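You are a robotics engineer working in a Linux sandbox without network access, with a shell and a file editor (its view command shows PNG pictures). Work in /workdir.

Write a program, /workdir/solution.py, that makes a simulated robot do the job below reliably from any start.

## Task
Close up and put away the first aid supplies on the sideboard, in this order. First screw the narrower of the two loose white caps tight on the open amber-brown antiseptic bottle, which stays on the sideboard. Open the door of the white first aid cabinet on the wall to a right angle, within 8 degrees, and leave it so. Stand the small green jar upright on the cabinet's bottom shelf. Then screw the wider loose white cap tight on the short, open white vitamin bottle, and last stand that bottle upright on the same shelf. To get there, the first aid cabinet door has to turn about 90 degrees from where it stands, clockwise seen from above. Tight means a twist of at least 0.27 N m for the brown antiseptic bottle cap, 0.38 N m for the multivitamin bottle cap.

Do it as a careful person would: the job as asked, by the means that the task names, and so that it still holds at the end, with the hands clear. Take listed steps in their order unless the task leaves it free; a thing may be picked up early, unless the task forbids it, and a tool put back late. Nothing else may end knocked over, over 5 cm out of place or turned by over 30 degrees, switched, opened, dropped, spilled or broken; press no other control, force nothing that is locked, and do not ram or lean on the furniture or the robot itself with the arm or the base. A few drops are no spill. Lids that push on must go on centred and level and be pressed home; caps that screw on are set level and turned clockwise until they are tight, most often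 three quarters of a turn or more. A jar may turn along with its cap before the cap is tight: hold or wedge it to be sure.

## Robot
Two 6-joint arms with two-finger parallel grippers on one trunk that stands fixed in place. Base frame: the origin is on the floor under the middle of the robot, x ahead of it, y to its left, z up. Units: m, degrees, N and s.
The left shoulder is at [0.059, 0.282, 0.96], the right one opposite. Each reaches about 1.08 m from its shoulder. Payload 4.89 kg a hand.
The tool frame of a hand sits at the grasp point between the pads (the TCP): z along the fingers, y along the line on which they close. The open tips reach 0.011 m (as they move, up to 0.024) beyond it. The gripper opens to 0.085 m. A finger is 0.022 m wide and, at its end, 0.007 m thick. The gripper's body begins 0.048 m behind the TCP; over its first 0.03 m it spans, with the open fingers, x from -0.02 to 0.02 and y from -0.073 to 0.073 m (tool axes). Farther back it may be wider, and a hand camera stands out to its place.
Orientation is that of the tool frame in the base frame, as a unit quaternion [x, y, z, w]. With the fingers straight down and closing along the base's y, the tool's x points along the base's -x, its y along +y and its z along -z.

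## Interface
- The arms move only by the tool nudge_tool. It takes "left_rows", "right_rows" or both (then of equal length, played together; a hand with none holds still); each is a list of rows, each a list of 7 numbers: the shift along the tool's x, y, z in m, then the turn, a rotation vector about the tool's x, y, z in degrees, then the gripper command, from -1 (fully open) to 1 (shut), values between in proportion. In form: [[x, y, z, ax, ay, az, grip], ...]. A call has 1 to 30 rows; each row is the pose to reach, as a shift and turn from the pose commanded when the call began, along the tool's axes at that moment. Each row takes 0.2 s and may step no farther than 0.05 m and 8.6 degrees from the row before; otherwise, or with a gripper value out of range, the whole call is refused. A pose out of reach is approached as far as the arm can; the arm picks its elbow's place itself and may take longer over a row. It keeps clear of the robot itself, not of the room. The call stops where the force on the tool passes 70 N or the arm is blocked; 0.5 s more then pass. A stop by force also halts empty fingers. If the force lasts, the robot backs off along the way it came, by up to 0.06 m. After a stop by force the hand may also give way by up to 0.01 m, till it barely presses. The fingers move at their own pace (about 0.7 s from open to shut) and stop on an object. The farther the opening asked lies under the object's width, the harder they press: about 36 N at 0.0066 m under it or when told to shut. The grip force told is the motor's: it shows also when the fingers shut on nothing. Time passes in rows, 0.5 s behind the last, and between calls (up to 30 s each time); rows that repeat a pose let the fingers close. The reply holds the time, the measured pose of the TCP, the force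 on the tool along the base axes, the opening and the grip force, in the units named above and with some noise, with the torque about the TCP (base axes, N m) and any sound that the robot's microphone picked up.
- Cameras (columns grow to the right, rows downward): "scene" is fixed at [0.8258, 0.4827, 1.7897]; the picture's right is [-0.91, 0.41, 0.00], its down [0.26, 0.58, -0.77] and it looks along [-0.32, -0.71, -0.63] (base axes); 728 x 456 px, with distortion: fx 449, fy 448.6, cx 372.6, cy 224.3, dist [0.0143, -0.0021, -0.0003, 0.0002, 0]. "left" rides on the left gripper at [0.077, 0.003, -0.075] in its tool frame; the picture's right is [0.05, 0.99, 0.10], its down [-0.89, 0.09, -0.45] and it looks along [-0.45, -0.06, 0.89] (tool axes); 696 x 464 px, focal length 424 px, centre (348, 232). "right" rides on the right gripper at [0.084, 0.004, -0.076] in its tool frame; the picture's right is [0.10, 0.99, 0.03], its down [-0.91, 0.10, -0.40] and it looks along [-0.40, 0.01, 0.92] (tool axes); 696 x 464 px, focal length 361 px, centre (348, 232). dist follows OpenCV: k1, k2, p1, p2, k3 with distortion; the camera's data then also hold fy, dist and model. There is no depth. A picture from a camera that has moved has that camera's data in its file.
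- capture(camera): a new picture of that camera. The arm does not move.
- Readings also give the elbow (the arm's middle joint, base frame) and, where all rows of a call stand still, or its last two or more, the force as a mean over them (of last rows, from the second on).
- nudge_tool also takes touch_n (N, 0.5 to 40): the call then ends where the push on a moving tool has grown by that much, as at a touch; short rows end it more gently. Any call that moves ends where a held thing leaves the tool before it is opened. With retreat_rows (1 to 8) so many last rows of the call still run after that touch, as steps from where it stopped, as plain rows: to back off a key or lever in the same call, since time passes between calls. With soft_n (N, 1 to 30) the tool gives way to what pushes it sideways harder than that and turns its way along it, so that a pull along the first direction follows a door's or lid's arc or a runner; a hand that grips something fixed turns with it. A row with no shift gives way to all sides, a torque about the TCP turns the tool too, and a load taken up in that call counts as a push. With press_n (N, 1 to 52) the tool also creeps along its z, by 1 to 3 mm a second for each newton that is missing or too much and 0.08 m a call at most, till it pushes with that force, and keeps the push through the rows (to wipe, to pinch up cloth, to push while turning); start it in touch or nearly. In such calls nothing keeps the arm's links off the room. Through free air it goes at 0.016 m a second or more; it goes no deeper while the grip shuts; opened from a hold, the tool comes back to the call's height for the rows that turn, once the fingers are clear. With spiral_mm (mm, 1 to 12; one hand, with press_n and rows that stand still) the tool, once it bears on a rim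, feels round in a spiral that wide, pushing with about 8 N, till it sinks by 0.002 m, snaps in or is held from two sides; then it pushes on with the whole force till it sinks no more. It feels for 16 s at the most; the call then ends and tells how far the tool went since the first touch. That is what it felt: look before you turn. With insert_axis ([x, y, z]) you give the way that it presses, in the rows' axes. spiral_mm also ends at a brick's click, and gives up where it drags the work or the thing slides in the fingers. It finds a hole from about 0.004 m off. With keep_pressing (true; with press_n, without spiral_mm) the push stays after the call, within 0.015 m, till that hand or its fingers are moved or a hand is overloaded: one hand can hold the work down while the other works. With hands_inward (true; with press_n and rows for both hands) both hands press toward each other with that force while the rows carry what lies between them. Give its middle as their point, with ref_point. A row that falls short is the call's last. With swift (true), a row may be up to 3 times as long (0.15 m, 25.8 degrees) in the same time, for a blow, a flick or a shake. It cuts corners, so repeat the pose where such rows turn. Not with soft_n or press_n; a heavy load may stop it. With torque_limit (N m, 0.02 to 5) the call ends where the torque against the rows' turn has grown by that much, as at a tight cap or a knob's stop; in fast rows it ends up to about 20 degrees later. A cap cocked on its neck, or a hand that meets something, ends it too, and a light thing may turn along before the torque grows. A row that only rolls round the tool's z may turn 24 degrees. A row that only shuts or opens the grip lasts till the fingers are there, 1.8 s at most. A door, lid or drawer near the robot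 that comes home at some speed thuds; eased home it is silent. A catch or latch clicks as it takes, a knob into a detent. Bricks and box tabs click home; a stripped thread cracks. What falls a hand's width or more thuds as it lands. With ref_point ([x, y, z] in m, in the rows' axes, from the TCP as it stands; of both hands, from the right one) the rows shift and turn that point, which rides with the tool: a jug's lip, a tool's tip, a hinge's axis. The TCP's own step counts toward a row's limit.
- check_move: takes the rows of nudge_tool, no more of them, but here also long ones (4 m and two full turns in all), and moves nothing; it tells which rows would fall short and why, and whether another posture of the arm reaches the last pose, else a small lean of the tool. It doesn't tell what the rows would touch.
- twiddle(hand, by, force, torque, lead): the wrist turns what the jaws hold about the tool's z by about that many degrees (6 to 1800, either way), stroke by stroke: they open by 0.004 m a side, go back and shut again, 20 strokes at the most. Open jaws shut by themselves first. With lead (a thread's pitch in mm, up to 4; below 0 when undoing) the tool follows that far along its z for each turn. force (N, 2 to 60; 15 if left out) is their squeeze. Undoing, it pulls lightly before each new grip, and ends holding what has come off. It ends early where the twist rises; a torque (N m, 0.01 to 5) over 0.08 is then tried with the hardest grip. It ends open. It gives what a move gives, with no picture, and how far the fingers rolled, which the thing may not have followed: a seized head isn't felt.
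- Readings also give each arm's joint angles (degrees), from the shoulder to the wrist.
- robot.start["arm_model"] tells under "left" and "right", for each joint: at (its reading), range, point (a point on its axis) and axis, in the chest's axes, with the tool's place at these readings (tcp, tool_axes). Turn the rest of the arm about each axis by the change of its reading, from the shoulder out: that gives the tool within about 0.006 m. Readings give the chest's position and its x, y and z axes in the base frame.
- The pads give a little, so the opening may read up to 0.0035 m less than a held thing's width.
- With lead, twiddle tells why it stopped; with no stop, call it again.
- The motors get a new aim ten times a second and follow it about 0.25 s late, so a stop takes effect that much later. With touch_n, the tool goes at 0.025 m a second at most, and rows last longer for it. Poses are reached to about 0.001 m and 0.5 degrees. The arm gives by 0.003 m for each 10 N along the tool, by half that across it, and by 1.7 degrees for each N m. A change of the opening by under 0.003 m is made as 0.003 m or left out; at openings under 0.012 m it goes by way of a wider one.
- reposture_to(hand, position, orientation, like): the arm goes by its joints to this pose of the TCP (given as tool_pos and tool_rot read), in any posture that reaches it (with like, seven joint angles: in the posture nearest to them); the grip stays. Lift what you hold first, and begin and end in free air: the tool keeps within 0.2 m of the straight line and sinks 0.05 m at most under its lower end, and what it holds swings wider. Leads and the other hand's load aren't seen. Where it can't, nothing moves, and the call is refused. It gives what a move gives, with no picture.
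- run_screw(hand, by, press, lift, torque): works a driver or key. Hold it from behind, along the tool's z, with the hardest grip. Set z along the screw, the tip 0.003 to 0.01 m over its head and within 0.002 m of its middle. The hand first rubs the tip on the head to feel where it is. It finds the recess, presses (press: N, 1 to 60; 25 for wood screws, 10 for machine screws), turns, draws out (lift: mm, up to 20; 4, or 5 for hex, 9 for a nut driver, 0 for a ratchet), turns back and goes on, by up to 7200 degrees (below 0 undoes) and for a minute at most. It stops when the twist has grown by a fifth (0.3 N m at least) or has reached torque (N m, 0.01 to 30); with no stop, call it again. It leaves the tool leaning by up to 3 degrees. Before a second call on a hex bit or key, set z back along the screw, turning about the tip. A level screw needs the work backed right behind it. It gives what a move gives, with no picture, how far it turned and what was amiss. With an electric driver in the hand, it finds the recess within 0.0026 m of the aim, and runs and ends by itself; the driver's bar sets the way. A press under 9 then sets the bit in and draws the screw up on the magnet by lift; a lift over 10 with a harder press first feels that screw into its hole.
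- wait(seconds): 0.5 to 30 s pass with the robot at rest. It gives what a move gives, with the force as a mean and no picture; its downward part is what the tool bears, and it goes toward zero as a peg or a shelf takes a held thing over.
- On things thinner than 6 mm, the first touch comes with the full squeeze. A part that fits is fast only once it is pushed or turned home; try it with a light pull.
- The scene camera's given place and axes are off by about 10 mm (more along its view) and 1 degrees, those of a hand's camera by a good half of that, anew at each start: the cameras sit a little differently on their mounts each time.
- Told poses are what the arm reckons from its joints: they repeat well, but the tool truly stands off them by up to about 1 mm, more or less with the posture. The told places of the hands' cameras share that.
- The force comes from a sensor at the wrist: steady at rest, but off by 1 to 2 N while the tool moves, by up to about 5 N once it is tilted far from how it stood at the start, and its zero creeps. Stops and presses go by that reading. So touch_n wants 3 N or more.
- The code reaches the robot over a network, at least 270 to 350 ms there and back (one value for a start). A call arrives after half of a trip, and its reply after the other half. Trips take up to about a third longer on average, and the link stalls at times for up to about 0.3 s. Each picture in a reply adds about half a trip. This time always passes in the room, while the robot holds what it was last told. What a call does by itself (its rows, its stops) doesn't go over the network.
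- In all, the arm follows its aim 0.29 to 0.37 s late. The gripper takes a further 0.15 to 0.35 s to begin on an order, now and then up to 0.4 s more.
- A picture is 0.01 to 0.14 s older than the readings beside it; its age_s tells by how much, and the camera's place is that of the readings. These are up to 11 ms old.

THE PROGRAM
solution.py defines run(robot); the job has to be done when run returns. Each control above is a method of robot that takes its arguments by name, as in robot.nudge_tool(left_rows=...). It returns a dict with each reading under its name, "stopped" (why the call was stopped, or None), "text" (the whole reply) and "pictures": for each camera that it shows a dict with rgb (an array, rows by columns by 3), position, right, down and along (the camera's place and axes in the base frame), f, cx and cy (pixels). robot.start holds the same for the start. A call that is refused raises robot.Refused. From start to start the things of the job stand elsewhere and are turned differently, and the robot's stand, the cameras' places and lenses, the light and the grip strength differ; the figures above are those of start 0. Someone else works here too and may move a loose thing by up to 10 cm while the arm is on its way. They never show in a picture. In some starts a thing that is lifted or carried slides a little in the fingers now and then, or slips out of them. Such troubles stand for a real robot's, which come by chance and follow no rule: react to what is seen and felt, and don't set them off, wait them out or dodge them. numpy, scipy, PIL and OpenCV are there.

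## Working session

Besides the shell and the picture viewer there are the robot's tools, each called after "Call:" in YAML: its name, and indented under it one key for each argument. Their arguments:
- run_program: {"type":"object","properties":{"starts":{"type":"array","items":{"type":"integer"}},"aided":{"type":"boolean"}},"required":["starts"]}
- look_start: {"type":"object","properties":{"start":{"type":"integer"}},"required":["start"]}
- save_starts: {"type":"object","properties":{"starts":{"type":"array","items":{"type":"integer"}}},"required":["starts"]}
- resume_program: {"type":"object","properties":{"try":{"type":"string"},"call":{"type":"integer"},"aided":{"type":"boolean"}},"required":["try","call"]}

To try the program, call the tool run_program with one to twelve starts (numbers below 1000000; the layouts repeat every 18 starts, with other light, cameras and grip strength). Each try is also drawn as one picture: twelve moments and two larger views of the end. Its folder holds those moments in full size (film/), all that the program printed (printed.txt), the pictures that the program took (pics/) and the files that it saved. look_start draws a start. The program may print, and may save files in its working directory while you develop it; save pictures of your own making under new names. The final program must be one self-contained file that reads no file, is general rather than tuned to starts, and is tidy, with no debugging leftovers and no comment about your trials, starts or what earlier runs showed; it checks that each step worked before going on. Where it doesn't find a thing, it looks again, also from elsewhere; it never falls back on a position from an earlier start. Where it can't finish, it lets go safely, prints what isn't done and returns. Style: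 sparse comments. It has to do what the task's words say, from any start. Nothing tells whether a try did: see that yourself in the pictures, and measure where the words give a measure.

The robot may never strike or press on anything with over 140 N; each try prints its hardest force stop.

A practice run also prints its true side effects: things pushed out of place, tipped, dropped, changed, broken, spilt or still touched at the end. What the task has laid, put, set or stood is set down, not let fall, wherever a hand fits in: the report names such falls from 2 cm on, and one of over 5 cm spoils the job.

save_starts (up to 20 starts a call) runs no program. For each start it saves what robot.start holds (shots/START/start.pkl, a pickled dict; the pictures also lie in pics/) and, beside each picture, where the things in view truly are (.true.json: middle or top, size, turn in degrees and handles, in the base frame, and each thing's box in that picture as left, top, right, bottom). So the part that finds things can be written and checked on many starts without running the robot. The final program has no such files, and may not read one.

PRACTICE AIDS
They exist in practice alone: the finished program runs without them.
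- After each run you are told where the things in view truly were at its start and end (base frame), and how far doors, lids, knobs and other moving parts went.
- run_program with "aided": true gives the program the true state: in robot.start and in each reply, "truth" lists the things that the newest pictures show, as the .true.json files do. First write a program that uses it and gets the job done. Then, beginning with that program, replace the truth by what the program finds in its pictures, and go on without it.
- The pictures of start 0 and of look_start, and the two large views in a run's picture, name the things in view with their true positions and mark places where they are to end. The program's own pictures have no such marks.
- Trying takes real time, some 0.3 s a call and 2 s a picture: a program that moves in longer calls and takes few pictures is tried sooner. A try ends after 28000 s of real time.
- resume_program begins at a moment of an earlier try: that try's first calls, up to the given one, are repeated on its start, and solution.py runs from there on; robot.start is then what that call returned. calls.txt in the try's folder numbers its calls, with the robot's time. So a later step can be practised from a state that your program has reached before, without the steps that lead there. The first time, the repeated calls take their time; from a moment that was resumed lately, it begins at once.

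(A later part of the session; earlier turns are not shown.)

```bash
cd /workdir; cat src/p1_geometry.py
```

```text
"""Cap two bottles, open the wall cabinet and stand the supplies on its bottom shelf.

All work is done in a room frame found from the pictures: origin at the back right corner of the
sideboard's top, x into the wall, y to the left, z up. Units are metres and radians. A pose is a
4 x 4 matrix, and most helpers take whole batches of poses or points.
"""
import itertools
from contextlib import contextmanager, suppress
from dataclasses import dataclass, field, replace
from functools import cached_property, lru_cache

import cv2
import numpy as np
from scipy import ndimage
from scipy.optimize import least_squares
from scipy.spatial.distance import cdist
from scipy.spatial.transform import Rotation

DEG = np.pi / 180
AHEAD, LEFT, UP = np.eye(3)
RANDOM = np.random.default_rng(0)

TABLE_DEPTH, TABLE_LENGTH, USUAL_TABLE_HEIGHT = 0.418, 1.4, 0.8

# Cabinet sizes; places are counted from the lower end of the hinge.
DOOR_WIDTH, DOOR_HEIGHT, DOOR_THICKNESS, CABINET_DEPTH = 0.358, 0.456, 0.016, 0.147
KNOB, KNOB_RADIUS = np.array([-0.0255, -0.3128, 0.1825]), 0.016
LETTERING = np.array([0.0, -0.159, 0.329])
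PANEL, SHELF_TOP, SHELF_ROOM = 0.012, 0.010, 0.138

UPPER_ARM, FOREARM, WRIST_SIDE, WRIST_LINK, TOOL_LENGTH = 0.425, 0.392, 0.134, 0.1, 0.242
JOINT_LOW = np.array([-170, -95, 2, -66, -170, -175]) * DEG
JOINT_HIGH = np.array([170, 112, 164, 273, 170, 175]) * DEG
JOINT_RESERVE = np.array([1.5, 2, 12, 2, 26, 6]) * DEG
OPEN, NARROW = 0.085, 0.014
GUARD = 0.026  # the controller keeps this far from the other arm's links


class Trouble(Exception):
    """A step did not work out; it may work after a new look."""


class NoWay(Trouble):
    """No free way was found; the arm stands clear."""


@dataclass(frozen=True)
class Shape:
    """A round thing; its visible outline is given as (radius, height) from the foot upwards."""
    name: str
    radius: float
    height: float
    outline: tuple
    colour: str = "white"
    coloured_from: float = 0.0
    fallen_tilt: float = 90 * DEG
    mouth_shows: bool = False

    def radius_at(self, z):
        radii, heights = zip(*self.outline)
        return np.interp(z, heights, radii, left=0, right=0)

    @cached_property
    def fallen(self):
        """Its pose when it lies across the origin with its top towards x."""
        return small_pose([0, 0, self.radius, 0, self.fallen_tilt, 0]) @ make_pose(place=-0.45 * self.height * UP)


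@dataclass(frozen=True)
class Thread:
    """A cap for a bottle: the height at which it starts to bite and the twist that it needs."""
    cap: Shape
    bottle: Shape
    seat: float
    twist: float

    def level(self, turned):
        return self.seat - PITCH * min(turned / (2 * np.pi), 1.5)

    @cached_property
    def closed(self):
        home = self.seat - 1.1 * PITCH
        outline = [ring for ring in self.bottle.outline if ring[1] < home]
        outline += [(self.bottle.radius_at(home), home - 0.0002)]
        outline += [(radius, home + z) for radius, z in self.cap.outline]
        return replace(self.bottle, height=home + self.cap.height, outline=tuple(outline), mouth_shows=False)


BROWN = Shape("antiseptic bottle", 0.025, 0.132,
              ((0.022, 0), (0.0253, 0.005), (0.0252, 0.085), (0.0228, 0.099), (0.0172, 0.108),
               (0.011, 0.1165), (0.0108, 0.132)), "amber", 0.075)
VITAMIN = Shape("vitamin bottle", 0.026, 0.096,
                ((0.0233, 0), (0.0265, 0.005), (0.0266, 0.06), (0.024, 0.069), (0.0192, 0.078),
                 (0.0192, 0.088)), "pale", mouth_shows=True)
JAR = Shape("green jar", 0.0215, 0.054,
            ((0.0188, 0), (0.0212, 0.0035), (0.021, 0.024), (0.016, 0.036), (0.018, 0.04),
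             (0.0176, 0.0535)), "green", fallen_tilt=96 * DEG)
NARROW_CAP = Shape("narrow cap", 0.015, 0.016, ((0.015, 0), (0.0152, 0.016)))
WIDE_CAP = Shape("wide cap", 0.022, 0.018, ((0.022, 0), (0.0215, 0.016), (0.0205, 0.018)))
BROWN_THREAD, VITAMIN_THREAD = Thread(NARROW_CAP, BROWN, 0.123, 0.27), Thread(WIDE_CAP, VITAMIN, 0.0845, 0.38)
CAPS, PITCH = (NARROW_CAP, WIDE_CAP), 0.003


# ---------------------------------------------------------------- geometry

def unit(v):
    return v / np.maximum(np.linalg.norm(v, axis=-1, keepdims=True), 1e-12)


def vector(x, y, z):
    return np.stack(np.broadcast_arrays(x, y, z), -1).astype(float)


def make_pose(rotation=np.eye(3), place=np.zeros(3)):
    pose = np.zeros(np.broadcast_shapes(np.shape(rotation)[:-2], np.shape(place)[:-1]) + (4, 4))
    pose[..., :3, :3], pose[..., :3, 3], pose[..., 3, 3] = rotation, place, 1
    return pose


def yaw_pose(yaw, place=np.zeros(3)):
    c, s = np.cos(yaw), np.sin(yaw)
    return make_pose(np.stack([vector(c, s, 0), vector(-s, c, 0), vector(0 * c, 0, 1)], -1), place)


def small_pose(twist):
    return make_pose(Rotation.from_rotvec(twist[3:]).as_matrix(), twist[:3])


def shifted(pose, by):
    return make_pose(pose[..., :3, :3], pose[..., :3, 3] + by)


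def apply(pose, points):
    return np.einsum("...ij,...j->...i", pose[..., :3, :3], points) + pose[..., :3, 3]


def grid(*axes):
    return np.stack(np.meshgrid(*axes, indexing="ij"), -1).reshape(-1, len(axes))


def circle(radius, height, count):
    turn = np.arange(count) * 2 * np.pi / count
    return vector(radius * np.cos(turn), radius * np.sin(turn), height)


def box_distance(points, low, high):
    over = [np.maximum(low[k] - points[..., k], points[..., k] - high[k]) for k in range(3)]
    outside = np.sqrt(sum(np.maximum(o, 0) ** 2 for o in over))
    return outside + np.minimum(np.maximum.reduce(over), 0)


def post_distance(points, foot, radius, height):
    out = np.hypot(points[..., 0] - foot[0], points[..., 1] - foot[1]) - radius
    over = np.abs(points[..., 2] - foot[2] - height / 2) - height / 2
    return np.hypot(np.maximum(out, 0), np.maximum(over, 0)) + np.minimum(np.maximum(out, over), 0)


# ---------------------------------------------------------------- arm model

def tip_reach(width):
    """How far the fingertips stand beyond the TCP at this opening."""
    return np.sqrt(0.0572 ** 2 - (width / 2 - 0.005) ** 2) - 0.033


def hand_balls(width):
    """Balls (x, y, z, radius) in the tool frame that cover the gripper and its camera."""
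    tip, half = tip_reach(width), width / 2
    balls = [(0, 0, z, 0.04) for z in (-0.2, -0.17, -0.14, -0.115)]
    balls += [(0.08, 0, -0.099, 0.02), (0.052, 0, -0.113, 0.012), (0, 0, -0.076, 0.028)]
    for s in (-1, 1):
        knuckle = np.array([0, s * (half + 0.019), tip - 0.05, 0.015])
        root = np.array([0, s * 0.056, 2 * tip - 0.11, 0.016])
        balls += [*np.linspace(knuckle, root, 3), (0, s * 0.022, -0.078, 0.026),
                  (0, s * (half + 0.009), tip - 0.044, 0.014),
                  (0, s * (half / 2 + 0.011), tip / 2 - 0.062, 0.02)]
        balls += [(-0.043, s * 0.007, z, 0.0125) for z in (-0.094, -0.112)]
        for x in (-1, 1):
            balls += [(x * 0.008, s * (half + 0.004), tip - 0.0035, 0.004),
                      (x * 0.005, s * (half + 0.007), tip - 0.013, 0.0075),
                      (x * 0.005, s * (half + 0.007), tip - 0.027, 0.0075)]
    return np.array(balls)


# Balls over the links: (share of the upper arm, of the forearm, inward, along the wrist, radius).
UPPER_BALLS = ([(0, 0, 0, 0, 0.078), (0, 0, 0.07, 0, 0.066), (0, 0, 0.145, 0, 0.074), (1, 0, 0.176, 0, 0.066),
                (1, 0, 0.13, 0, 0.068), (1, 0, 0.08, 0, 0.064), (1, 0, 0.03, 0, 0.058)]
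               + [(t, 0, 0.138, 0, 0.056) for t in np.linspace(0.13, 0.87, 8)])
FOREARM_BALLS = [(1, t, 0.007, 0, 0.042) for t in np.linspace(0.03, 0.9, 11)]
WRIST_BALLS = [(1, 1, -0.01, 0, 0.053), (1, 1, 0.035, 0, 0.053), (1, 1, 0.085, 0, 0.045),
               (1, 1, WRIST_SIDE, -0.016, 0.049), (1, 1, WRIST_SIDE, 0.025, 0.045),
               (1, 1, WRIST_SIDE, 0.062, 0.045)]
LINK_BALLS = np.array(UPPER_BALLS + FOREARM_BALLS + WRIST_BALLS)
WRIST_END_BALLS = np.array([(0, 0, -0.258, 0.049), (0, 0, -0.228, 0.044)])
LOAD_RING = 8  # a held thing is covered by rings of so many balls


@lru_cache(64)
def tool_balls(width):
    return np.vstack([WRIST_END_BALLS, hand_balls(width)])


class Arm:
    """Kinematics and last known state of one arm."""

    def __init__(self, name, base):
        self.name, self.side = name, 1 if name == "left" else -1
        self.base_on_robot = self.base = make_pose(place=base)
        self.joints = self.pose = self.aim = self.force = self.torque = self.rest = None
        self.width = self.opening = OPEN

    def plane(self, q1):
        """Forward and outward directions of the plane in which the arm bends."""
        heading = np.arctan2(self.base[1, 0], self.base[0, 0]) - self.side * q1
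        c, s = np.cos(heading), np.sin(heading)
        return vector(c, s, 0), self.side * vector(-s, c, 0)

    def chain(self, joints):
        forward, outward = self.plane(joints[..., 0])
        _, q2, q3, q4, q5, q6 = np.moveaxis(joints, -1, 0)[..., None]
        upper = UPPER_ARM * (np.sin(q2) * forward + np.cos(q2) * UP)
        fore = FOREARM * (np.sin(q2 + q3) * forward + np.cos(q2 + q3) * UP)
        dip = q2 + q3 - q4
        wrist = np.cos(dip) * forward - np.sin(dip) * UP
        z = -np.cos(q5) * outward - np.sin(q5) * (np.sin(dip) * forward + np.cos(dip) * UP)
        x = -wrist * np.cos(q6) + self.side * np.cross(z, wrist) * np.sin(q6)
        tcp = (self.base[:3, 3] + upper + fore - WRIST_SIDE * outward + WRIST_LINK * wrist
               + TOOL_LENGTH * z)
        links = np.stack([upper, fore, -outward, wrist], -2)
        return links, make_pose(np.stack([x, np.cross(z, x), z], -1), tcp)

    def forward(self, joints):
        return self.chain(joints)[1]

    def inverse(self, pose, posture):
        """Joints for a posture (signs of wrist and shoulder); NaN where out of reach."""
        flip, shoulder = posture
        z = pose[..., :3, 2]
        centre = pose[..., :3, 3] - TOOL_LENGTH * z - self.base[:3, 3]
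        local = centre @ self.base[:3, :3]
        with np.errstate(invalid="ignore"):
            skew = np.arcsin(WRIST_SIDE / np.hypot(local[..., 0], local[..., 1]))
            q1 = (-self.side * np.arctan2(local[..., 1], local[..., 0])
                  - np.where(shoulder > 0, skew, np.pi - skew))
            forward, outward = self.plane(q1)
            q5 = flip * np.arccos(np.clip(-np.sum(z * outward, -1), -1, 1))
            dip = np.arctan2(-flip * np.sum(z * forward, -1), -flip * z[..., 2])
            out = np.sum(centre * forward, -1) - WRIST_LINK * np.cos(dip)
            high = centre[..., 2] + WRIST_LINK * np.sin(dip)
            q3 = np.arccos((out ** 2 + high ** 2 - UPPER_ARM ** 2 - FOREARM ** 2)
                           / (2 * UPPER_ARM * FOREARM))
        q2 = np.arctan2(out, high) - np.arctan2(FOREARM * np.sin(q3),
                                                UPPER_ARM + FOREARM * np.cos(q3))
        wrist = np.cos(dip)[..., None] * forward - np.sin(dip)[..., None] * UP
        x = pose[..., :3, 0]
        q6 = np.arctan2(self.side * np.sum(np.cross(z, wrist) * x, -1), -np.sum(wrist * x, -1))
        middle = (JOINT_LOW + JOINT_HIGH) / 2
        joints = np.stack([q1, q2, q3, q2 + q3 - dip, q5, q6], -1)
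        joints = (joints - middle + np.pi) % (2 * np.pi) - np.pi + middle
        usable = within_limits(joints) & (np.abs(posture_measures(joints)) > 1).all(-1)
        return np.where(usable[..., None], joints, np.nan)

    def balls(self, joints, on_tool):
        """Centres and radii of the balls over the links, then of those on the tool."""
        links, tool = self.chain(joints)
        moved = on_tool[:, :3] @ np.swapaxes(tool[..., :3, :3], -1, -2) + tool[..., None, :3, 3]
        centres = np.concatenate([self.base[:3, 3] + LINK_BALLS[:, :4] @ links, moved], -2)
        return centres, np.concatenate([LINK_BALLS[:, 4], on_tool[:, 3]])


def within_limits(joints):
    return ((joints > JOINT_LOW + JOINT_RESERVE) & (joints < JOINT_HIGH - JOINT_RESERVE)).all(-1)


def posture_measures(joints):
    """Signed distances from the wrist and shoulder singularities; under 1 is too near."""
    _, q2, q3, q4, q5, _ = np.moveaxis(joints, -1, 0)
    out = UPPER_ARM * np.sin(q2) + FOREARM * np.sin(q2 + q3) + WRIST_LINK * np.cos(q2 + q3 - q4)
    return np.stack([q5 / (12 * DEG), out / 0.06], -1)


def posture_of(joints):
    return tuple(np.sign(posture_measures(joints)))


# ---------------------------------------------------------------- room model

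CELL = 0.004
FIELD_CORNER = np.array([-0.5, -0.08, 0.0])
FIELD_CELLS = (126, 251, 76)
TALLEST_CLUTTER = 0.24


def distance_field(filled):
    return (ndimage.distance_transform_edt(~filled).astype(np.float32) - 0.5) * CELL


@dataclass(frozen=True)
class Room:
    """What is known of the surroundings. Whatever has not been seen yet counts as blocked."""
    robot: np.ndarray
    hinge: np.ndarray = None
    door: float = 0.0
    clutter: np.ndarray = None
    things: dict = field(default_factory=dict)
    lying: dict = field(default_factory=dict)  # headings of the things that lie on their side
    shelf_boxes: tuple = ()

    def where(self, shape):
        if shape not in self.things:
            raise Trouble(f"the {shape.name} is not to be seen")
        return self.things[shape]

    def without(self, *shapes):
        return replace(self, things={s: p for s, p in self.things.items() if s not in shapes})

    def with_thing(self, shape, foot, heading=None):
        return replace(self, things=self.things | {shape: np.asarray(foot, float)}, lying=self.lying | {shape: heading})

    @cached_property
    def posts(self):
        """Foot, radius and height of upright posts that cover the things."""
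        posts = []
        for shape, foot in self.things.items():
            if self.lying.get(shape) is None:
                posts.append((foot, shape.radius, shape.height))
            else:
                parts = apply(yaw_pose(self.lying[shape], foot), shape.height * vector([-0.3, 0, 0.4], 0, 0))
                posts += [(part, shape.radius, 2 * shape.radius) for part in parts]
        return posts

    @cached_property
    def boxes(self):
        seen_to = 0 if self.clutter is None else FIELD_CORNER[1] + CELL * FIELD_CELLS[1] - 0.06
        boxes = [((0, -9, -9), (9, 9, 9)),
                 ((-TABLE_DEPTH - 0.025, 0, -9), (0, TABLE_LENGTH, -0.06)),
                 ((-TABLE_DEPTH, seen_to, 0), (0, TABLE_LENGTH, TALLEST_CLUTTER))]
        if self.hinge is None:
            return boxes + [((-0.2, -9, TALLEST_CLUTTER), (0, 9, 9))]
        front, wide, high = DOOR_THICKNESS, DOOR_WIDTH + 0.002, DOOR_HEIGHT + 0.002
        carcass = [((front, -wide, -0.002), (1, 0.002, SHELF_TOP)),
                   ((front, -wide, SHELF_TOP + SHELF_ROOM), (1, 0.002, high)),
                   ((front, -wide, 0), (1, PANEL - wide, high)),
                   ((front, -2 * PANEL, 0), (1, 0.002, high)), *self.shelf_boxes]
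        return boxes + [(self.hinge + low, self.hinge + top) for low, top in carcass]

    def door_distance(self, points, angle, knob=True):
        local = apply(yaw_pose(angle), points - self.hinge)
        gap = box_distance(local, (0, -DOOR_WIDTH, 0), (DOOR_THICKNESS, 0, DOOR_HEIGHT))
        return np.minimum(gap, np.linalg.norm(local - KNOB, axis=-1) - 0.018) if knob else gap

    def door_balls(self):
        centres = grid([DOOR_THICKNESS / 2], np.linspace(0.01 - DOOR_WIDTH, 0, 16), np.linspace(0.01, 0.25, 11))
        return apply(yaw_pose(-self.door, self.hinge), centres), np.full(len(centres), 0.018)

    def loose_distance(self, points):
        gaps = [post_distance(points, foot, radius, height + 0.004) for foot, radius, height in self.posts]
        if self.clutter is not None:
            index = (points - FIELD_CORNER) / CELL
            inside = np.clip(index, 0, np.array(FIELD_CELLS) - 1)
            near = self.clutter[tuple(np.moveaxis(np.rint(inside).astype(int), -1, 0))]
            gaps.append(near + 0.7 * CELL * np.abs(index - inside).max(-1))
        return np.minimum.reduce(gaps + [np.ones(points.shape[:-1])])

    def fixed_distance(self, points):
        return np.minimum.reduce([box_distance(points, *box) for box in self.boxes])

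    def trunk_distance(self, points):
        local = apply(np.linalg.inv(self.robot), points)
        return np.minimum.reduce([box_distance(local, (-0.15, -0.57, 0), (0.15, 0.57, 0.8)),
                                  post_distance(local, (-0.1, 0, 0.8), 0.04, 0.75),
                                  box_distance(local, (-0.13, -0.11, 1.45), (0.05, 0.11, 1.64))])


@dataclass(frozen=True)
class Space:
    """The room as one arm meets it.

    `low` is for hands whose grip keeps them off the sideboard; a load may tilt as far as `lean`.
    """
    arm: Arm
    room: Room
    width: float
    other: tuple
    load: np.ndarray = None
    low: bool = False
    lean: float = np.pi

    def clearance(self, joints, door=None):
        """Least gap for each row of joints, -1 for NaN. With door angles, the knob is held."""
        gaps = np.full(joints.shape[:-1], -1.0)
        valid = np.isfinite(joints).all(-1)
        angles = np.broadcast_to(self.room.door if door is None else door, valid.shape)[valid]
        joints = joints[valid]
        parts = [self.gaps(joints[k:k + 400], angles[k:k + 400, None], door is None)
                 for k in range(0, len(joints), 400)]
        gaps[valid] = np.concatenate(parts or [[]])
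        return gaps

    def gaps(self, joints, door, knob):
        own = tool_balls(self.width)
        on_tool = own if self.load is None else np.vstack([own, self.load])
        centres, radii = self.arm.balls(joints, on_tool)
        gap = box_distance(centres, (-TABLE_DEPTH, 0, -9), (0, TABLE_LENGTH, 0))
        if self.low:
            lowest = np.full(len(on_tool), 0.003)
            lowest[:len(own)] = np.where(own[:, 2] > -0.02, 0.003, own[:, 3] + 0.002)
            gap[:, len(LINK_BALLS):] += gap[:, len(LINK_BALLS):] > lowest
        gap = np.minimum.reduce([gap, self.room.fixed_distance(centres), self.room.loose_distance(centres),
                                 self.room.trunk_distance(centres) - 0.006])
        if self.room.hinge is not None:
            gap = np.minimum(gap, self.room.door_distance(centres, door, knob))
        gap[:, :len(LINK_BALLS)] -= 0.005
        if self.other is not None:
            near = box_distance(centres, self.other[0].min(0), self.other[0].max(0)) < 0.14 + radii
            hands = (np.nonzero(near)[1] >= len(LINK_BALLS))[:, None]
            apart = cdist(centres[near], self.other[0]) - self.other[1]
            apart[:, len(LINK_BALLS):] += GUARD * hands
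            gap[near] = np.minimum(gap[near], apart.min(-1) - GUARD - 0.002)
        least = (gap - radii).min(-1)
        if self.load is not None:
            axis = unit(centres[:, -1] - centres[:, -1 - LOAD_RING])
            least = np.minimum(least, 0.3 * (self.lean - np.arccos(np.clip(axis[:, 2], -1, 1))))
        upper, fore = len(UPPER_BALLS), len(UPPER_BALLS) + len(FOREARM_BALLS)
        for a, b in ((slice(upper), slice(fore, None)), (slice(upper, fore), slice(len(LINK_BALLS) + 2, None))):
            square = ((centres[:, a] ** 2).sum(-1)[:, :, None] + (centres[:, b] ** 2).sum(-1)[:, None]
                      - 2 * centres[:, a] @ np.swapaxes(centres[:, b], 1, 2))
            apart = np.sqrt(np.abs(square)) - radii[a, None] - radii[b]
            least = np.minimum(least, 2 * (apart.min((1, 2)) - 0.02))
        return least


# ---------------------------------------------------------------- path search

class Search:
    """Two-tree random search through any set of coordinates that can be turned into joints."""

    def __init__(self, space, low, high, scale, to_joints=np.asarray):
        self.space, self.to_joints = space, to_joints
        self.low, self.high, self.scale = np.array(low), np.array(high), np.array(scale)
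        self.margin, self.ends, self.crossings = 0.0, [], None

    def length(self, path):
        return np.linalg.norm(np.diff(path, axis=0) * self.scale, axis=1).sum()

    def advance(self, a, b):
        """The farthest free state on the way from a to b, and whether that is b."""
        states = np.linspace(a, b, int(self.length([a, b]) / max(self.margin, 0.008)) + 3)
        joints = self.to_joints(states)
        margin = np.full(len(states), self.margin)
        for end, gap in self.ends:
            away = np.linalg.norm((states - end) * self.scale, axis=1)
            margin = np.minimum(margin, gap - 0.001 + 0.1 * np.maximum(away - 0.02, 0))
        step = np.abs(np.diff(joints, axis=0)).max(-1)
        measures = posture_measures(joints)
        singular = np.abs(measures[1:]) < 1
        # A singularity is crossed only where the goal asks for it, and briskly.
        brisk = self.crossings & (np.abs(np.diff(measures, axis=0)) > 3 * step[:, None])
        free = (self.space.clearance(joints[1:]) >= margin[1:]) & (step < 0.3) & (brisk | ~singular).all(-1)
        stops = np.flatnonzero(np.logical_and.accumulate(free) & ~singular.any(-1)) + 1
        if len(stops) and stops[-1] == len(step):
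            return b, True
        return states[stops[-2]] if len(stops) > 1 else a, False

    def grow(self, start, goal, tries):
        trees = [([start], [None]), ([goal], [None])]
        for turn in range(tries):
            target, tips = RANDOM.uniform(self.low, self.high), []
            for states, parents in (trees[turn % 2], trees[1 - turn % 2]):
                near = np.argmin(np.linalg.norm((np.array(states) - target) * self.scale, axis=1))
                if not tips:
                    moved = RANDOM.random(len(start)) < RANDOM.choice([0.5, 1])
                    target = states[near] + (target - states[near]) * moved * RANDOM.uniform(0.2, 0.8)
                target, arrived = self.advance(states[near], target)
                if self.length([states[near], target]) < 0.005 and not (arrived and tips):
                    break
                states.append(target)
                parents.append(near)
                tips.append(arrived)
            if tips[1:] == [True]:
                return branch(*trees[0])[::-1] + branch(*trees[1])[1:]
        return None

    def shorten(self, path):
        for _ in range(60):
            if len(path) < 3:
                break
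            i, j = sorted(RANDOM.choice(len(path) - 1, 2, replace=False))
            a = path[i] + (path[i + 1] - path[i]) * RANDOM.random()
            b = path[j] + (path[j + 1] - path[j]) * RANDOM.random()
            if (self.length([a, b]) < 0.95 * self.length([a, *path[i + 1:j + 1], b])
                    and (np.abs(posture_measures(self.to_joints(a))) > 1).all() and self.advance(a, b)[1]):
                path = path[:i + 1] + [a, b] + path[j + 1:]
        short, i = [path[0]], 0
        while i < len(path) - 1:
            i = next((j for j in range(len(path) - 1, i + 1, -1) if self.advance(path[i], path[j])[1]), i + 1)
            short.append(path[i])
        return short

    def path(self, start, goal, margins, tries=400, choice=3):
        """Corner states of a free path that keeps the first of the margins it can; else None."""
        ends = self.to_joints(np.array([start, goal]))
        gaps, measures = self.space.clearance(ends), posture_measures(ends)
        if gaps[0] < -0.02 or gaps[1] < -0.002:
            return None
        self.ends = list(zip((start, goal), gaps))
        self.crossings = measures[0] * np.sign(measures[1]) < 1
        for self.margin in margins:
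            if self.advance(start, goal)[1]:
                return [start, goal]
            found = []
            while len(found) < choice and (path := self.grow(start, goal, tries)):
                found.append(self.shorten(path))
            if found:
                return min(found, key=self.length)
        return None


def branch(states, parents):
    path, k = [], len(states) - 1
    while k is not None:
        path.append(states[k])
        k = parents[k]
    return path


def joint_path(space, start, goal, quick=False):
    search = Search(space, JOINT_LOW + JOINT_RESERVE, JOINT_HIGH - JOINT_RESERVE,
                    (0.7, 0.7, 0.5, 0.28, 0.26, 0.1))
    if quick:
        return search.path(start, goal, (0.014,), 300, 1)
    return search.path(start, goal, (0.035, 0.027, 0.02, 0.012, 0.01))
```

```bash
cd /workdir; cat src/p5_motion.py
```

```text
# ---------------------------------------------------------------- robot control

class Driver:
    """Moves the arms and takes pictures, in terms of the room frame."""

    def __init__(self, robot):
        self.robot, start = robot, robot.start
        self.arms = [Arm(name, np.add(start["chest position"], start["arm_model"][name]["point"][0]))
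                     for name in ("left", "right")]
        self.room = Room(np.eye(4))
        self.mounts, self.woods = {arm.name: np.eye(4) for arm in self.arms}, {}
        self.read(start)
        self.views = [self.as_view(arm, start["pictures"][arm.name]) for arm in self.arms]
        self.lenses = {arm.name: np.linalg.inv(arm.pose) @ view.pose
                       for arm, view in zip(self.arms, self.views)}
        for arm in self.arms:
            arm.aim = arm.pose

    def read(self, reply):
        for arm in self.arms:
            told = {key: np.array(reply[f"{arm.name}_{key}"], float)
                    for key in ("tool_pos", "tool_rot", "force", "torque", "width", "joint angles")}
            arm.pose = self.room.robot @ make_pose(Rotation.from_quat(told["tool_rot"]).as_matrix(),
                                                   told["tool_pos"])
            arm.joints, arm.width = np.delete(told["joint angles"], 2) * DEG, float(told["width"])
            arm.force = self.room.robot[:3, :3] @ reply.get(f"{arm.name}_mean force", told["force"])
            arm.torque = self.room.robot[:3, :3] @ told["torque"]
        return reply

    def move_frame(self, origin):
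        """Put the room frame at a pose that is given in the present room frame."""
        change = np.linalg.inv(origin)
        self.room = replace(self.room, robot=change @ self.room.robot)
        for arm in self.arms:
            arm.base, arm.pose, arm.aim = change @ arm.base, change @ arm.pose, change @ arm.aim
        for view in self.views:
            self.place(view)

    def other(self, arm):
        return self.arms[arm is self.arms[0]]

    def space(self, arm, width):
        other = self.other(arm)
        return Space(arm, self.room, width, other.balls(other.joints, tool_balls(round(other.width, 3))))

    def place(self, view):
        return view.place(self.room.robot, self.mounts[view.camera], self.woods.get(view.camera))

    def as_view(self, arm, picture, close_up=False):
        hiding = [arm] if close_up else self.arms
        centres, radii = zip(*(a.balls(a.joints, tool_balls(round(a.width, 3))) for a in hiding))
        centres = apply(np.linalg.inv(self.room.robot), np.vstack(centres))
        return self.place(View(arm.name, picture, (centres, np.concatenate(radii))))

    def capture(self, arm, close_up=False):
        return self.as_view(arm, self.robot.capture(camera=arm.name)["pictures"][arm.name], close_up)

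    def play(self, arm, poses, **options):
        """Send poses as rows. Tells whether a stop that the options ask for ended the move."""
        grip = float(np.clip(1 - 2 * arm.opening / OPEN, -1, 1))
        for part in np.array_split(np.array(poses), -(-len(poses) // 30)):
            steps = np.linalg.inv(arm.aim) @ part
            turns = Rotation.from_matrix(steps[:, :3, :3]).as_rotvec(degrees=True)
            rows = np.column_stack([steps[:, :3, 3], unwound(turns), np.full(len(part), grip)])
            reply = self.read(self.robot.nudge_tool(**{f"{arm.name}_rows": rows.tolist()}, **options))
            short = any("out of reach" in key for key in reply)
            arrived = np.allclose(arm.pose, part[-1], 0, (0.008, 0.008, 0.008, 0.0012))
            arm.aim = part[-1] if arrived and not reply["stopped"] else arm.pose
            if short:
                raise Trouble(f"the {arm.name} arm fell short of its aim")
            if reply["stopped"] and not options:
                raise Trouble(reply["stopped"])
            if reply["stopped"]:
                return True
        return False

    def reposture(self, arm, joints):
        pose = np.linalg.inv(self.room.robot) @ arm.forward(joints)
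        try:
            self.read(self.robot.reposture_to(
                hand=arm.name, position=pose[:3, 3].tolist(), like=np.insert(joints / DEG, 2, 0).tolist(),
                orientation=Rotation.from_matrix(pose[:3, :3]).as_quat().tolist()))
        except self.robot.Refused:
            return False
        arm.aim = arm.pose
        return True

    def set_opening(self, arm, opening):
        if opening != arm.opening:
            arm.opening = opening
            self.play(arm, [arm.aim])

    def follow(self, arm, joints, space=None, detours=3):
        """Go through rows of joints and come to rest; singularities are crossed by the joints.

        Where the arm takes another posture on the way, a new way is sought through `space`.
        """
        joints = np.vstack([joints, joints[-1], joints[-1]])
        singular = (np.abs(posture_measures(np.vstack([arm.joints, joints]))) < 0.95).any(-1)
        for jump, run in itertools.groupby(zip(singular[:-1] | singular[1:], joints), lambda row: row[0]):
            run = np.array([row for _, row in run])
            done = self.reposture(arm, run[-1]) if jump else not self.play(arm, arm.forward(run))
            if not done or np.abs(arm.joints - run[-1]).max() > 16 * DEG:
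                if space is None or not detours:
                    raise Trouble(f"the {arm.name} arm does not take the posture planned")
                if not done:
                    self.follow(arm, free_rows(space, elbow_room(space)), space, detours - 1)
                return self.follow(arm, free_rows(space, joints[-1]), space, detours - 1)
        arm.aim = arm.pose

    def travel(self, arm, joints, opening):
        """Take the empty hand to these joints by a free way."""
        space = self.space(arm, opening)
        rows = free_rows(space, joints)
        arm.opening = opening
        self.follow(arm, rows, space)

    def line(self, arm, *goals, **options):
        return self.play(arm, np.vstack([blend(a, b, eased(row_count(np.array([a, b]), 0.4)))
                                         for a, b in zip((arm.aim, *goals), goals)]), **options)

    def back_off(self, arm, poses):
        """Go along a straight run of poses as far as the way is free."""
        gaps = self.space(arm, arm.opening).clearance(arm.inverse(poses, posture_of(arm.joints)))
        free = np.logical_and.accumulate(gaps[1:] > max(min(gaps[0], 0.008) - 0.004, -0.03))
        if free.any():
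            self.line(arm, poses[free.sum()])

    def creep(self, arm, goal, **options):
        count = int(np.linalg.norm(goal[:3, 3] - arm.aim[:3, 3]) / 0.0015) + 1
        return self.play(arm, blend(arm.aim, goal, np.linspace(0, 1, count + 1)[1:]), **options)

    def viewpoints(self, arm, eye, target, top):
        """Joints that bring the camera near a place, facing a target; the best come first."""
        count = 2500
        spread = np.linspace(0, 1, count)[:, None] ** 2
        eyes = eye + spread * (RANDOM.normal(size=(count, 3)) * (0.12, 0.12, 0.05)
                               + 0.5 * RANDOM.random((count, 1)) * (arm.base[:3, 3] - eye) * (1, 1, 0))
        along = unit(target - eyes)
        right = unit(np.cross(along, top))
        roll = RANDOM.normal(size=count) * 0.9
        lens = make_pose(np.stack([right, np.cross(along, right), along], -1), eyes) @ yaw_pose(roll)
        past_fingers = small_pose([0, 0, 0, -7 * DEG, 0, 0])
        joints = arm.inverse(lens @ past_fingers @ np.linalg.inv(self.lenses[arm.name]), posture_of(arm.joints))
        links = arm.balls(joints, WRIST_END_BALLS)[0] - eyes[:, None]
        in_picture = ramp(np.sum(unit(links) * along[:, None], -1).max(1), 0.7, 0.95)
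        cost = (np.linalg.norm(eyes - eye, axis=1) + 0.04 * np.abs(roll) + 0.5 * in_picture
                + 0.01 * np.linalg.norm(joints - arm.joints, axis=1))
        free = self.space(arm, NARROW).clearance(joints) > 0.03
        if self.room.door:
            sight_lines = np.linspace(eyes, 0.2 * eyes + 0.8 * target, 20)
            free &= self.room.door_distance(sight_lines, self.room.door).min(0) > 0.02
        return joints[free][np.argsort(cost[free])]

    def look(self, arm, eye, target, top):
        """A picture from about that place, with its upper edge towards `top`; None if out of reach."""
        for joints in self.viewpoints(arm, np.array(eye), np.array(target), np.array(top))[:60:20]:
            with suppress(NoWay):
                self.travel(arm, joints, NARROW)
                return self.capture(arm)
        return None

    def park(self, arm):
        if np.abs(arm.joints - arm.rest).max() > 8 * DEG:
            self.travel(arm, arm.rest, NARROW)


def unwound(turns):
    """Rotation vectors in degrees that run on smoothly past a half turn."""
    turns = turns.copy()
    for k in range(1, len(turns)):
        around = turns[k] - 360 * unit(turns[k])
        if np.linalg.norm(around - turns[k - 1]) < np.linalg.norm(turns[k] - turns[k - 1]):
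            turns[k] = around
    return turns


def paced(arm, path, to_joints=np.asarray, pace=1.0):
    """Rows of joints along the corner states of a path, slowing down at each corner."""
    rows = []
    for a, b in zip(path, path[1:]):
        fine = to_joints(np.linspace(a, b, 30))
        if np.isnan(fine).any():
            raise Trouble(f"the way leaves the {arm.name} arm's reach")
        count = row_count(arm.forward(fine), pace, 29 * np.abs(np.diff(fine, axis=0)).max())
        rows.extend(to_joints(a + (b - a) * eased(count)[:, None]))
    return np.reshape(rows, (-1, 6))


def free_rows(space, goal):
    """Rows of joints along a free way to a goal, slower where the way is narrow."""
    path = joint_path(space, space.arm.joints, goal)
    if path is None:
        raise NoWay(f"the {space.arm.name} arm finds no free way")
    legs, fastest = list(zip(path, path[1:])), 1 if space.load is None else 0.6
    gaps = [space.clearance(np.linspace(*leg, 20)[2:-2]).min() for leg in legs]
    return np.vstack([paced(space.arm, leg, pace=np.interp(gap, (0.018, 0.034), (0.5, fastest)))
                      for leg, gap in zip(legs, gaps)])


def elbow_room(space):
    """Joints near the present ones, and in the same posture, at which the arm stands freest."""
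    tries = space.arm.joints + 0.35 * RANDOM.normal(size=(300, 6))
    usable = within_limits(tries) & (posture_measures(tries) * posture_of(space.arm.joints) > 1.5).all(-1)
    return tries[np.argmax(space.clearance(tries) + usable)]


def eased(count):
    speed = np.minimum(np.minimum(np.arange(count) + 1, np.arange(count)[::-1] + 0.4), 3)
    return np.cumsum(speed) / speed.sum()


def row_count(poses, pace, joint_sweep=0.0):
    steps = np.linalg.inv(poses[:-1]) @ poses[1:]
    way = len(steps) * np.linalg.norm(steps[:, :3, 3], axis=1).max()
    turn = len(steps) * Rotation.from_matrix(steps[:, :3, :3]).magnitude().max()
    return int(max(way / 0.04, max(turn, joint_sweep) / (7.5 * DEG)) / pace) + 4


def blend(a, b, shares):
    turn = Rotation.from_matrix(a[:3, :3].T @ b[:3, :3]).as_rotvec()
    return make_pose(a[:3, :3] @ Rotation.from_rotvec(np.outer(shares, turn)).as_matrix(),
                     a[:3, 3] + np.outer(shares, b[:3, 3] - a[:3, 3]))


def resting_joints(arm, other, room):
    """A folded posture well away from the sideboard, the door's swing and the other arm's work."""
    joints = grid(np.arange(-150, 151, 10), [-45, -30], [70, 100], [0], [90], [0]) * DEG
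    joints[:, 3] = joints[:, 1] + joints[:, 2]
    joints = joints[posture_measures(joints)[:, 1] > 1.5]
    centres, radii = arm.balls(joints, tool_balls(NARROW))
    lane = np.vstack([np.linspace(other.base[:3, 3], (-0.4, y, 0), 12) for y in (0, 0.45)])
    apart = np.minimum(np.linalg.norm(centres[..., None, :2] - lane[:, :2], axis=-1).min(-1) - 0.15,
                       box_distance(centres, (-0.52, -0.05, -9), (0, 0.55, 9))) - radii
    facing = arm.plane(joints[:, 0])[0] @ unit(((-0.2, 0.3, 0) - arm.base[:3, 3]) * (1, 1, 0))
    score = (np.minimum(apart, 0.2).mean(1) + np.minimum(apart[:, 3:].min(1), 0.15) + 0.01 * facing
             + 20 * np.minimum(Space(arm, room, NARROW, None).clearance(joints), 0.04))
    return joints[score.argmax()]
```

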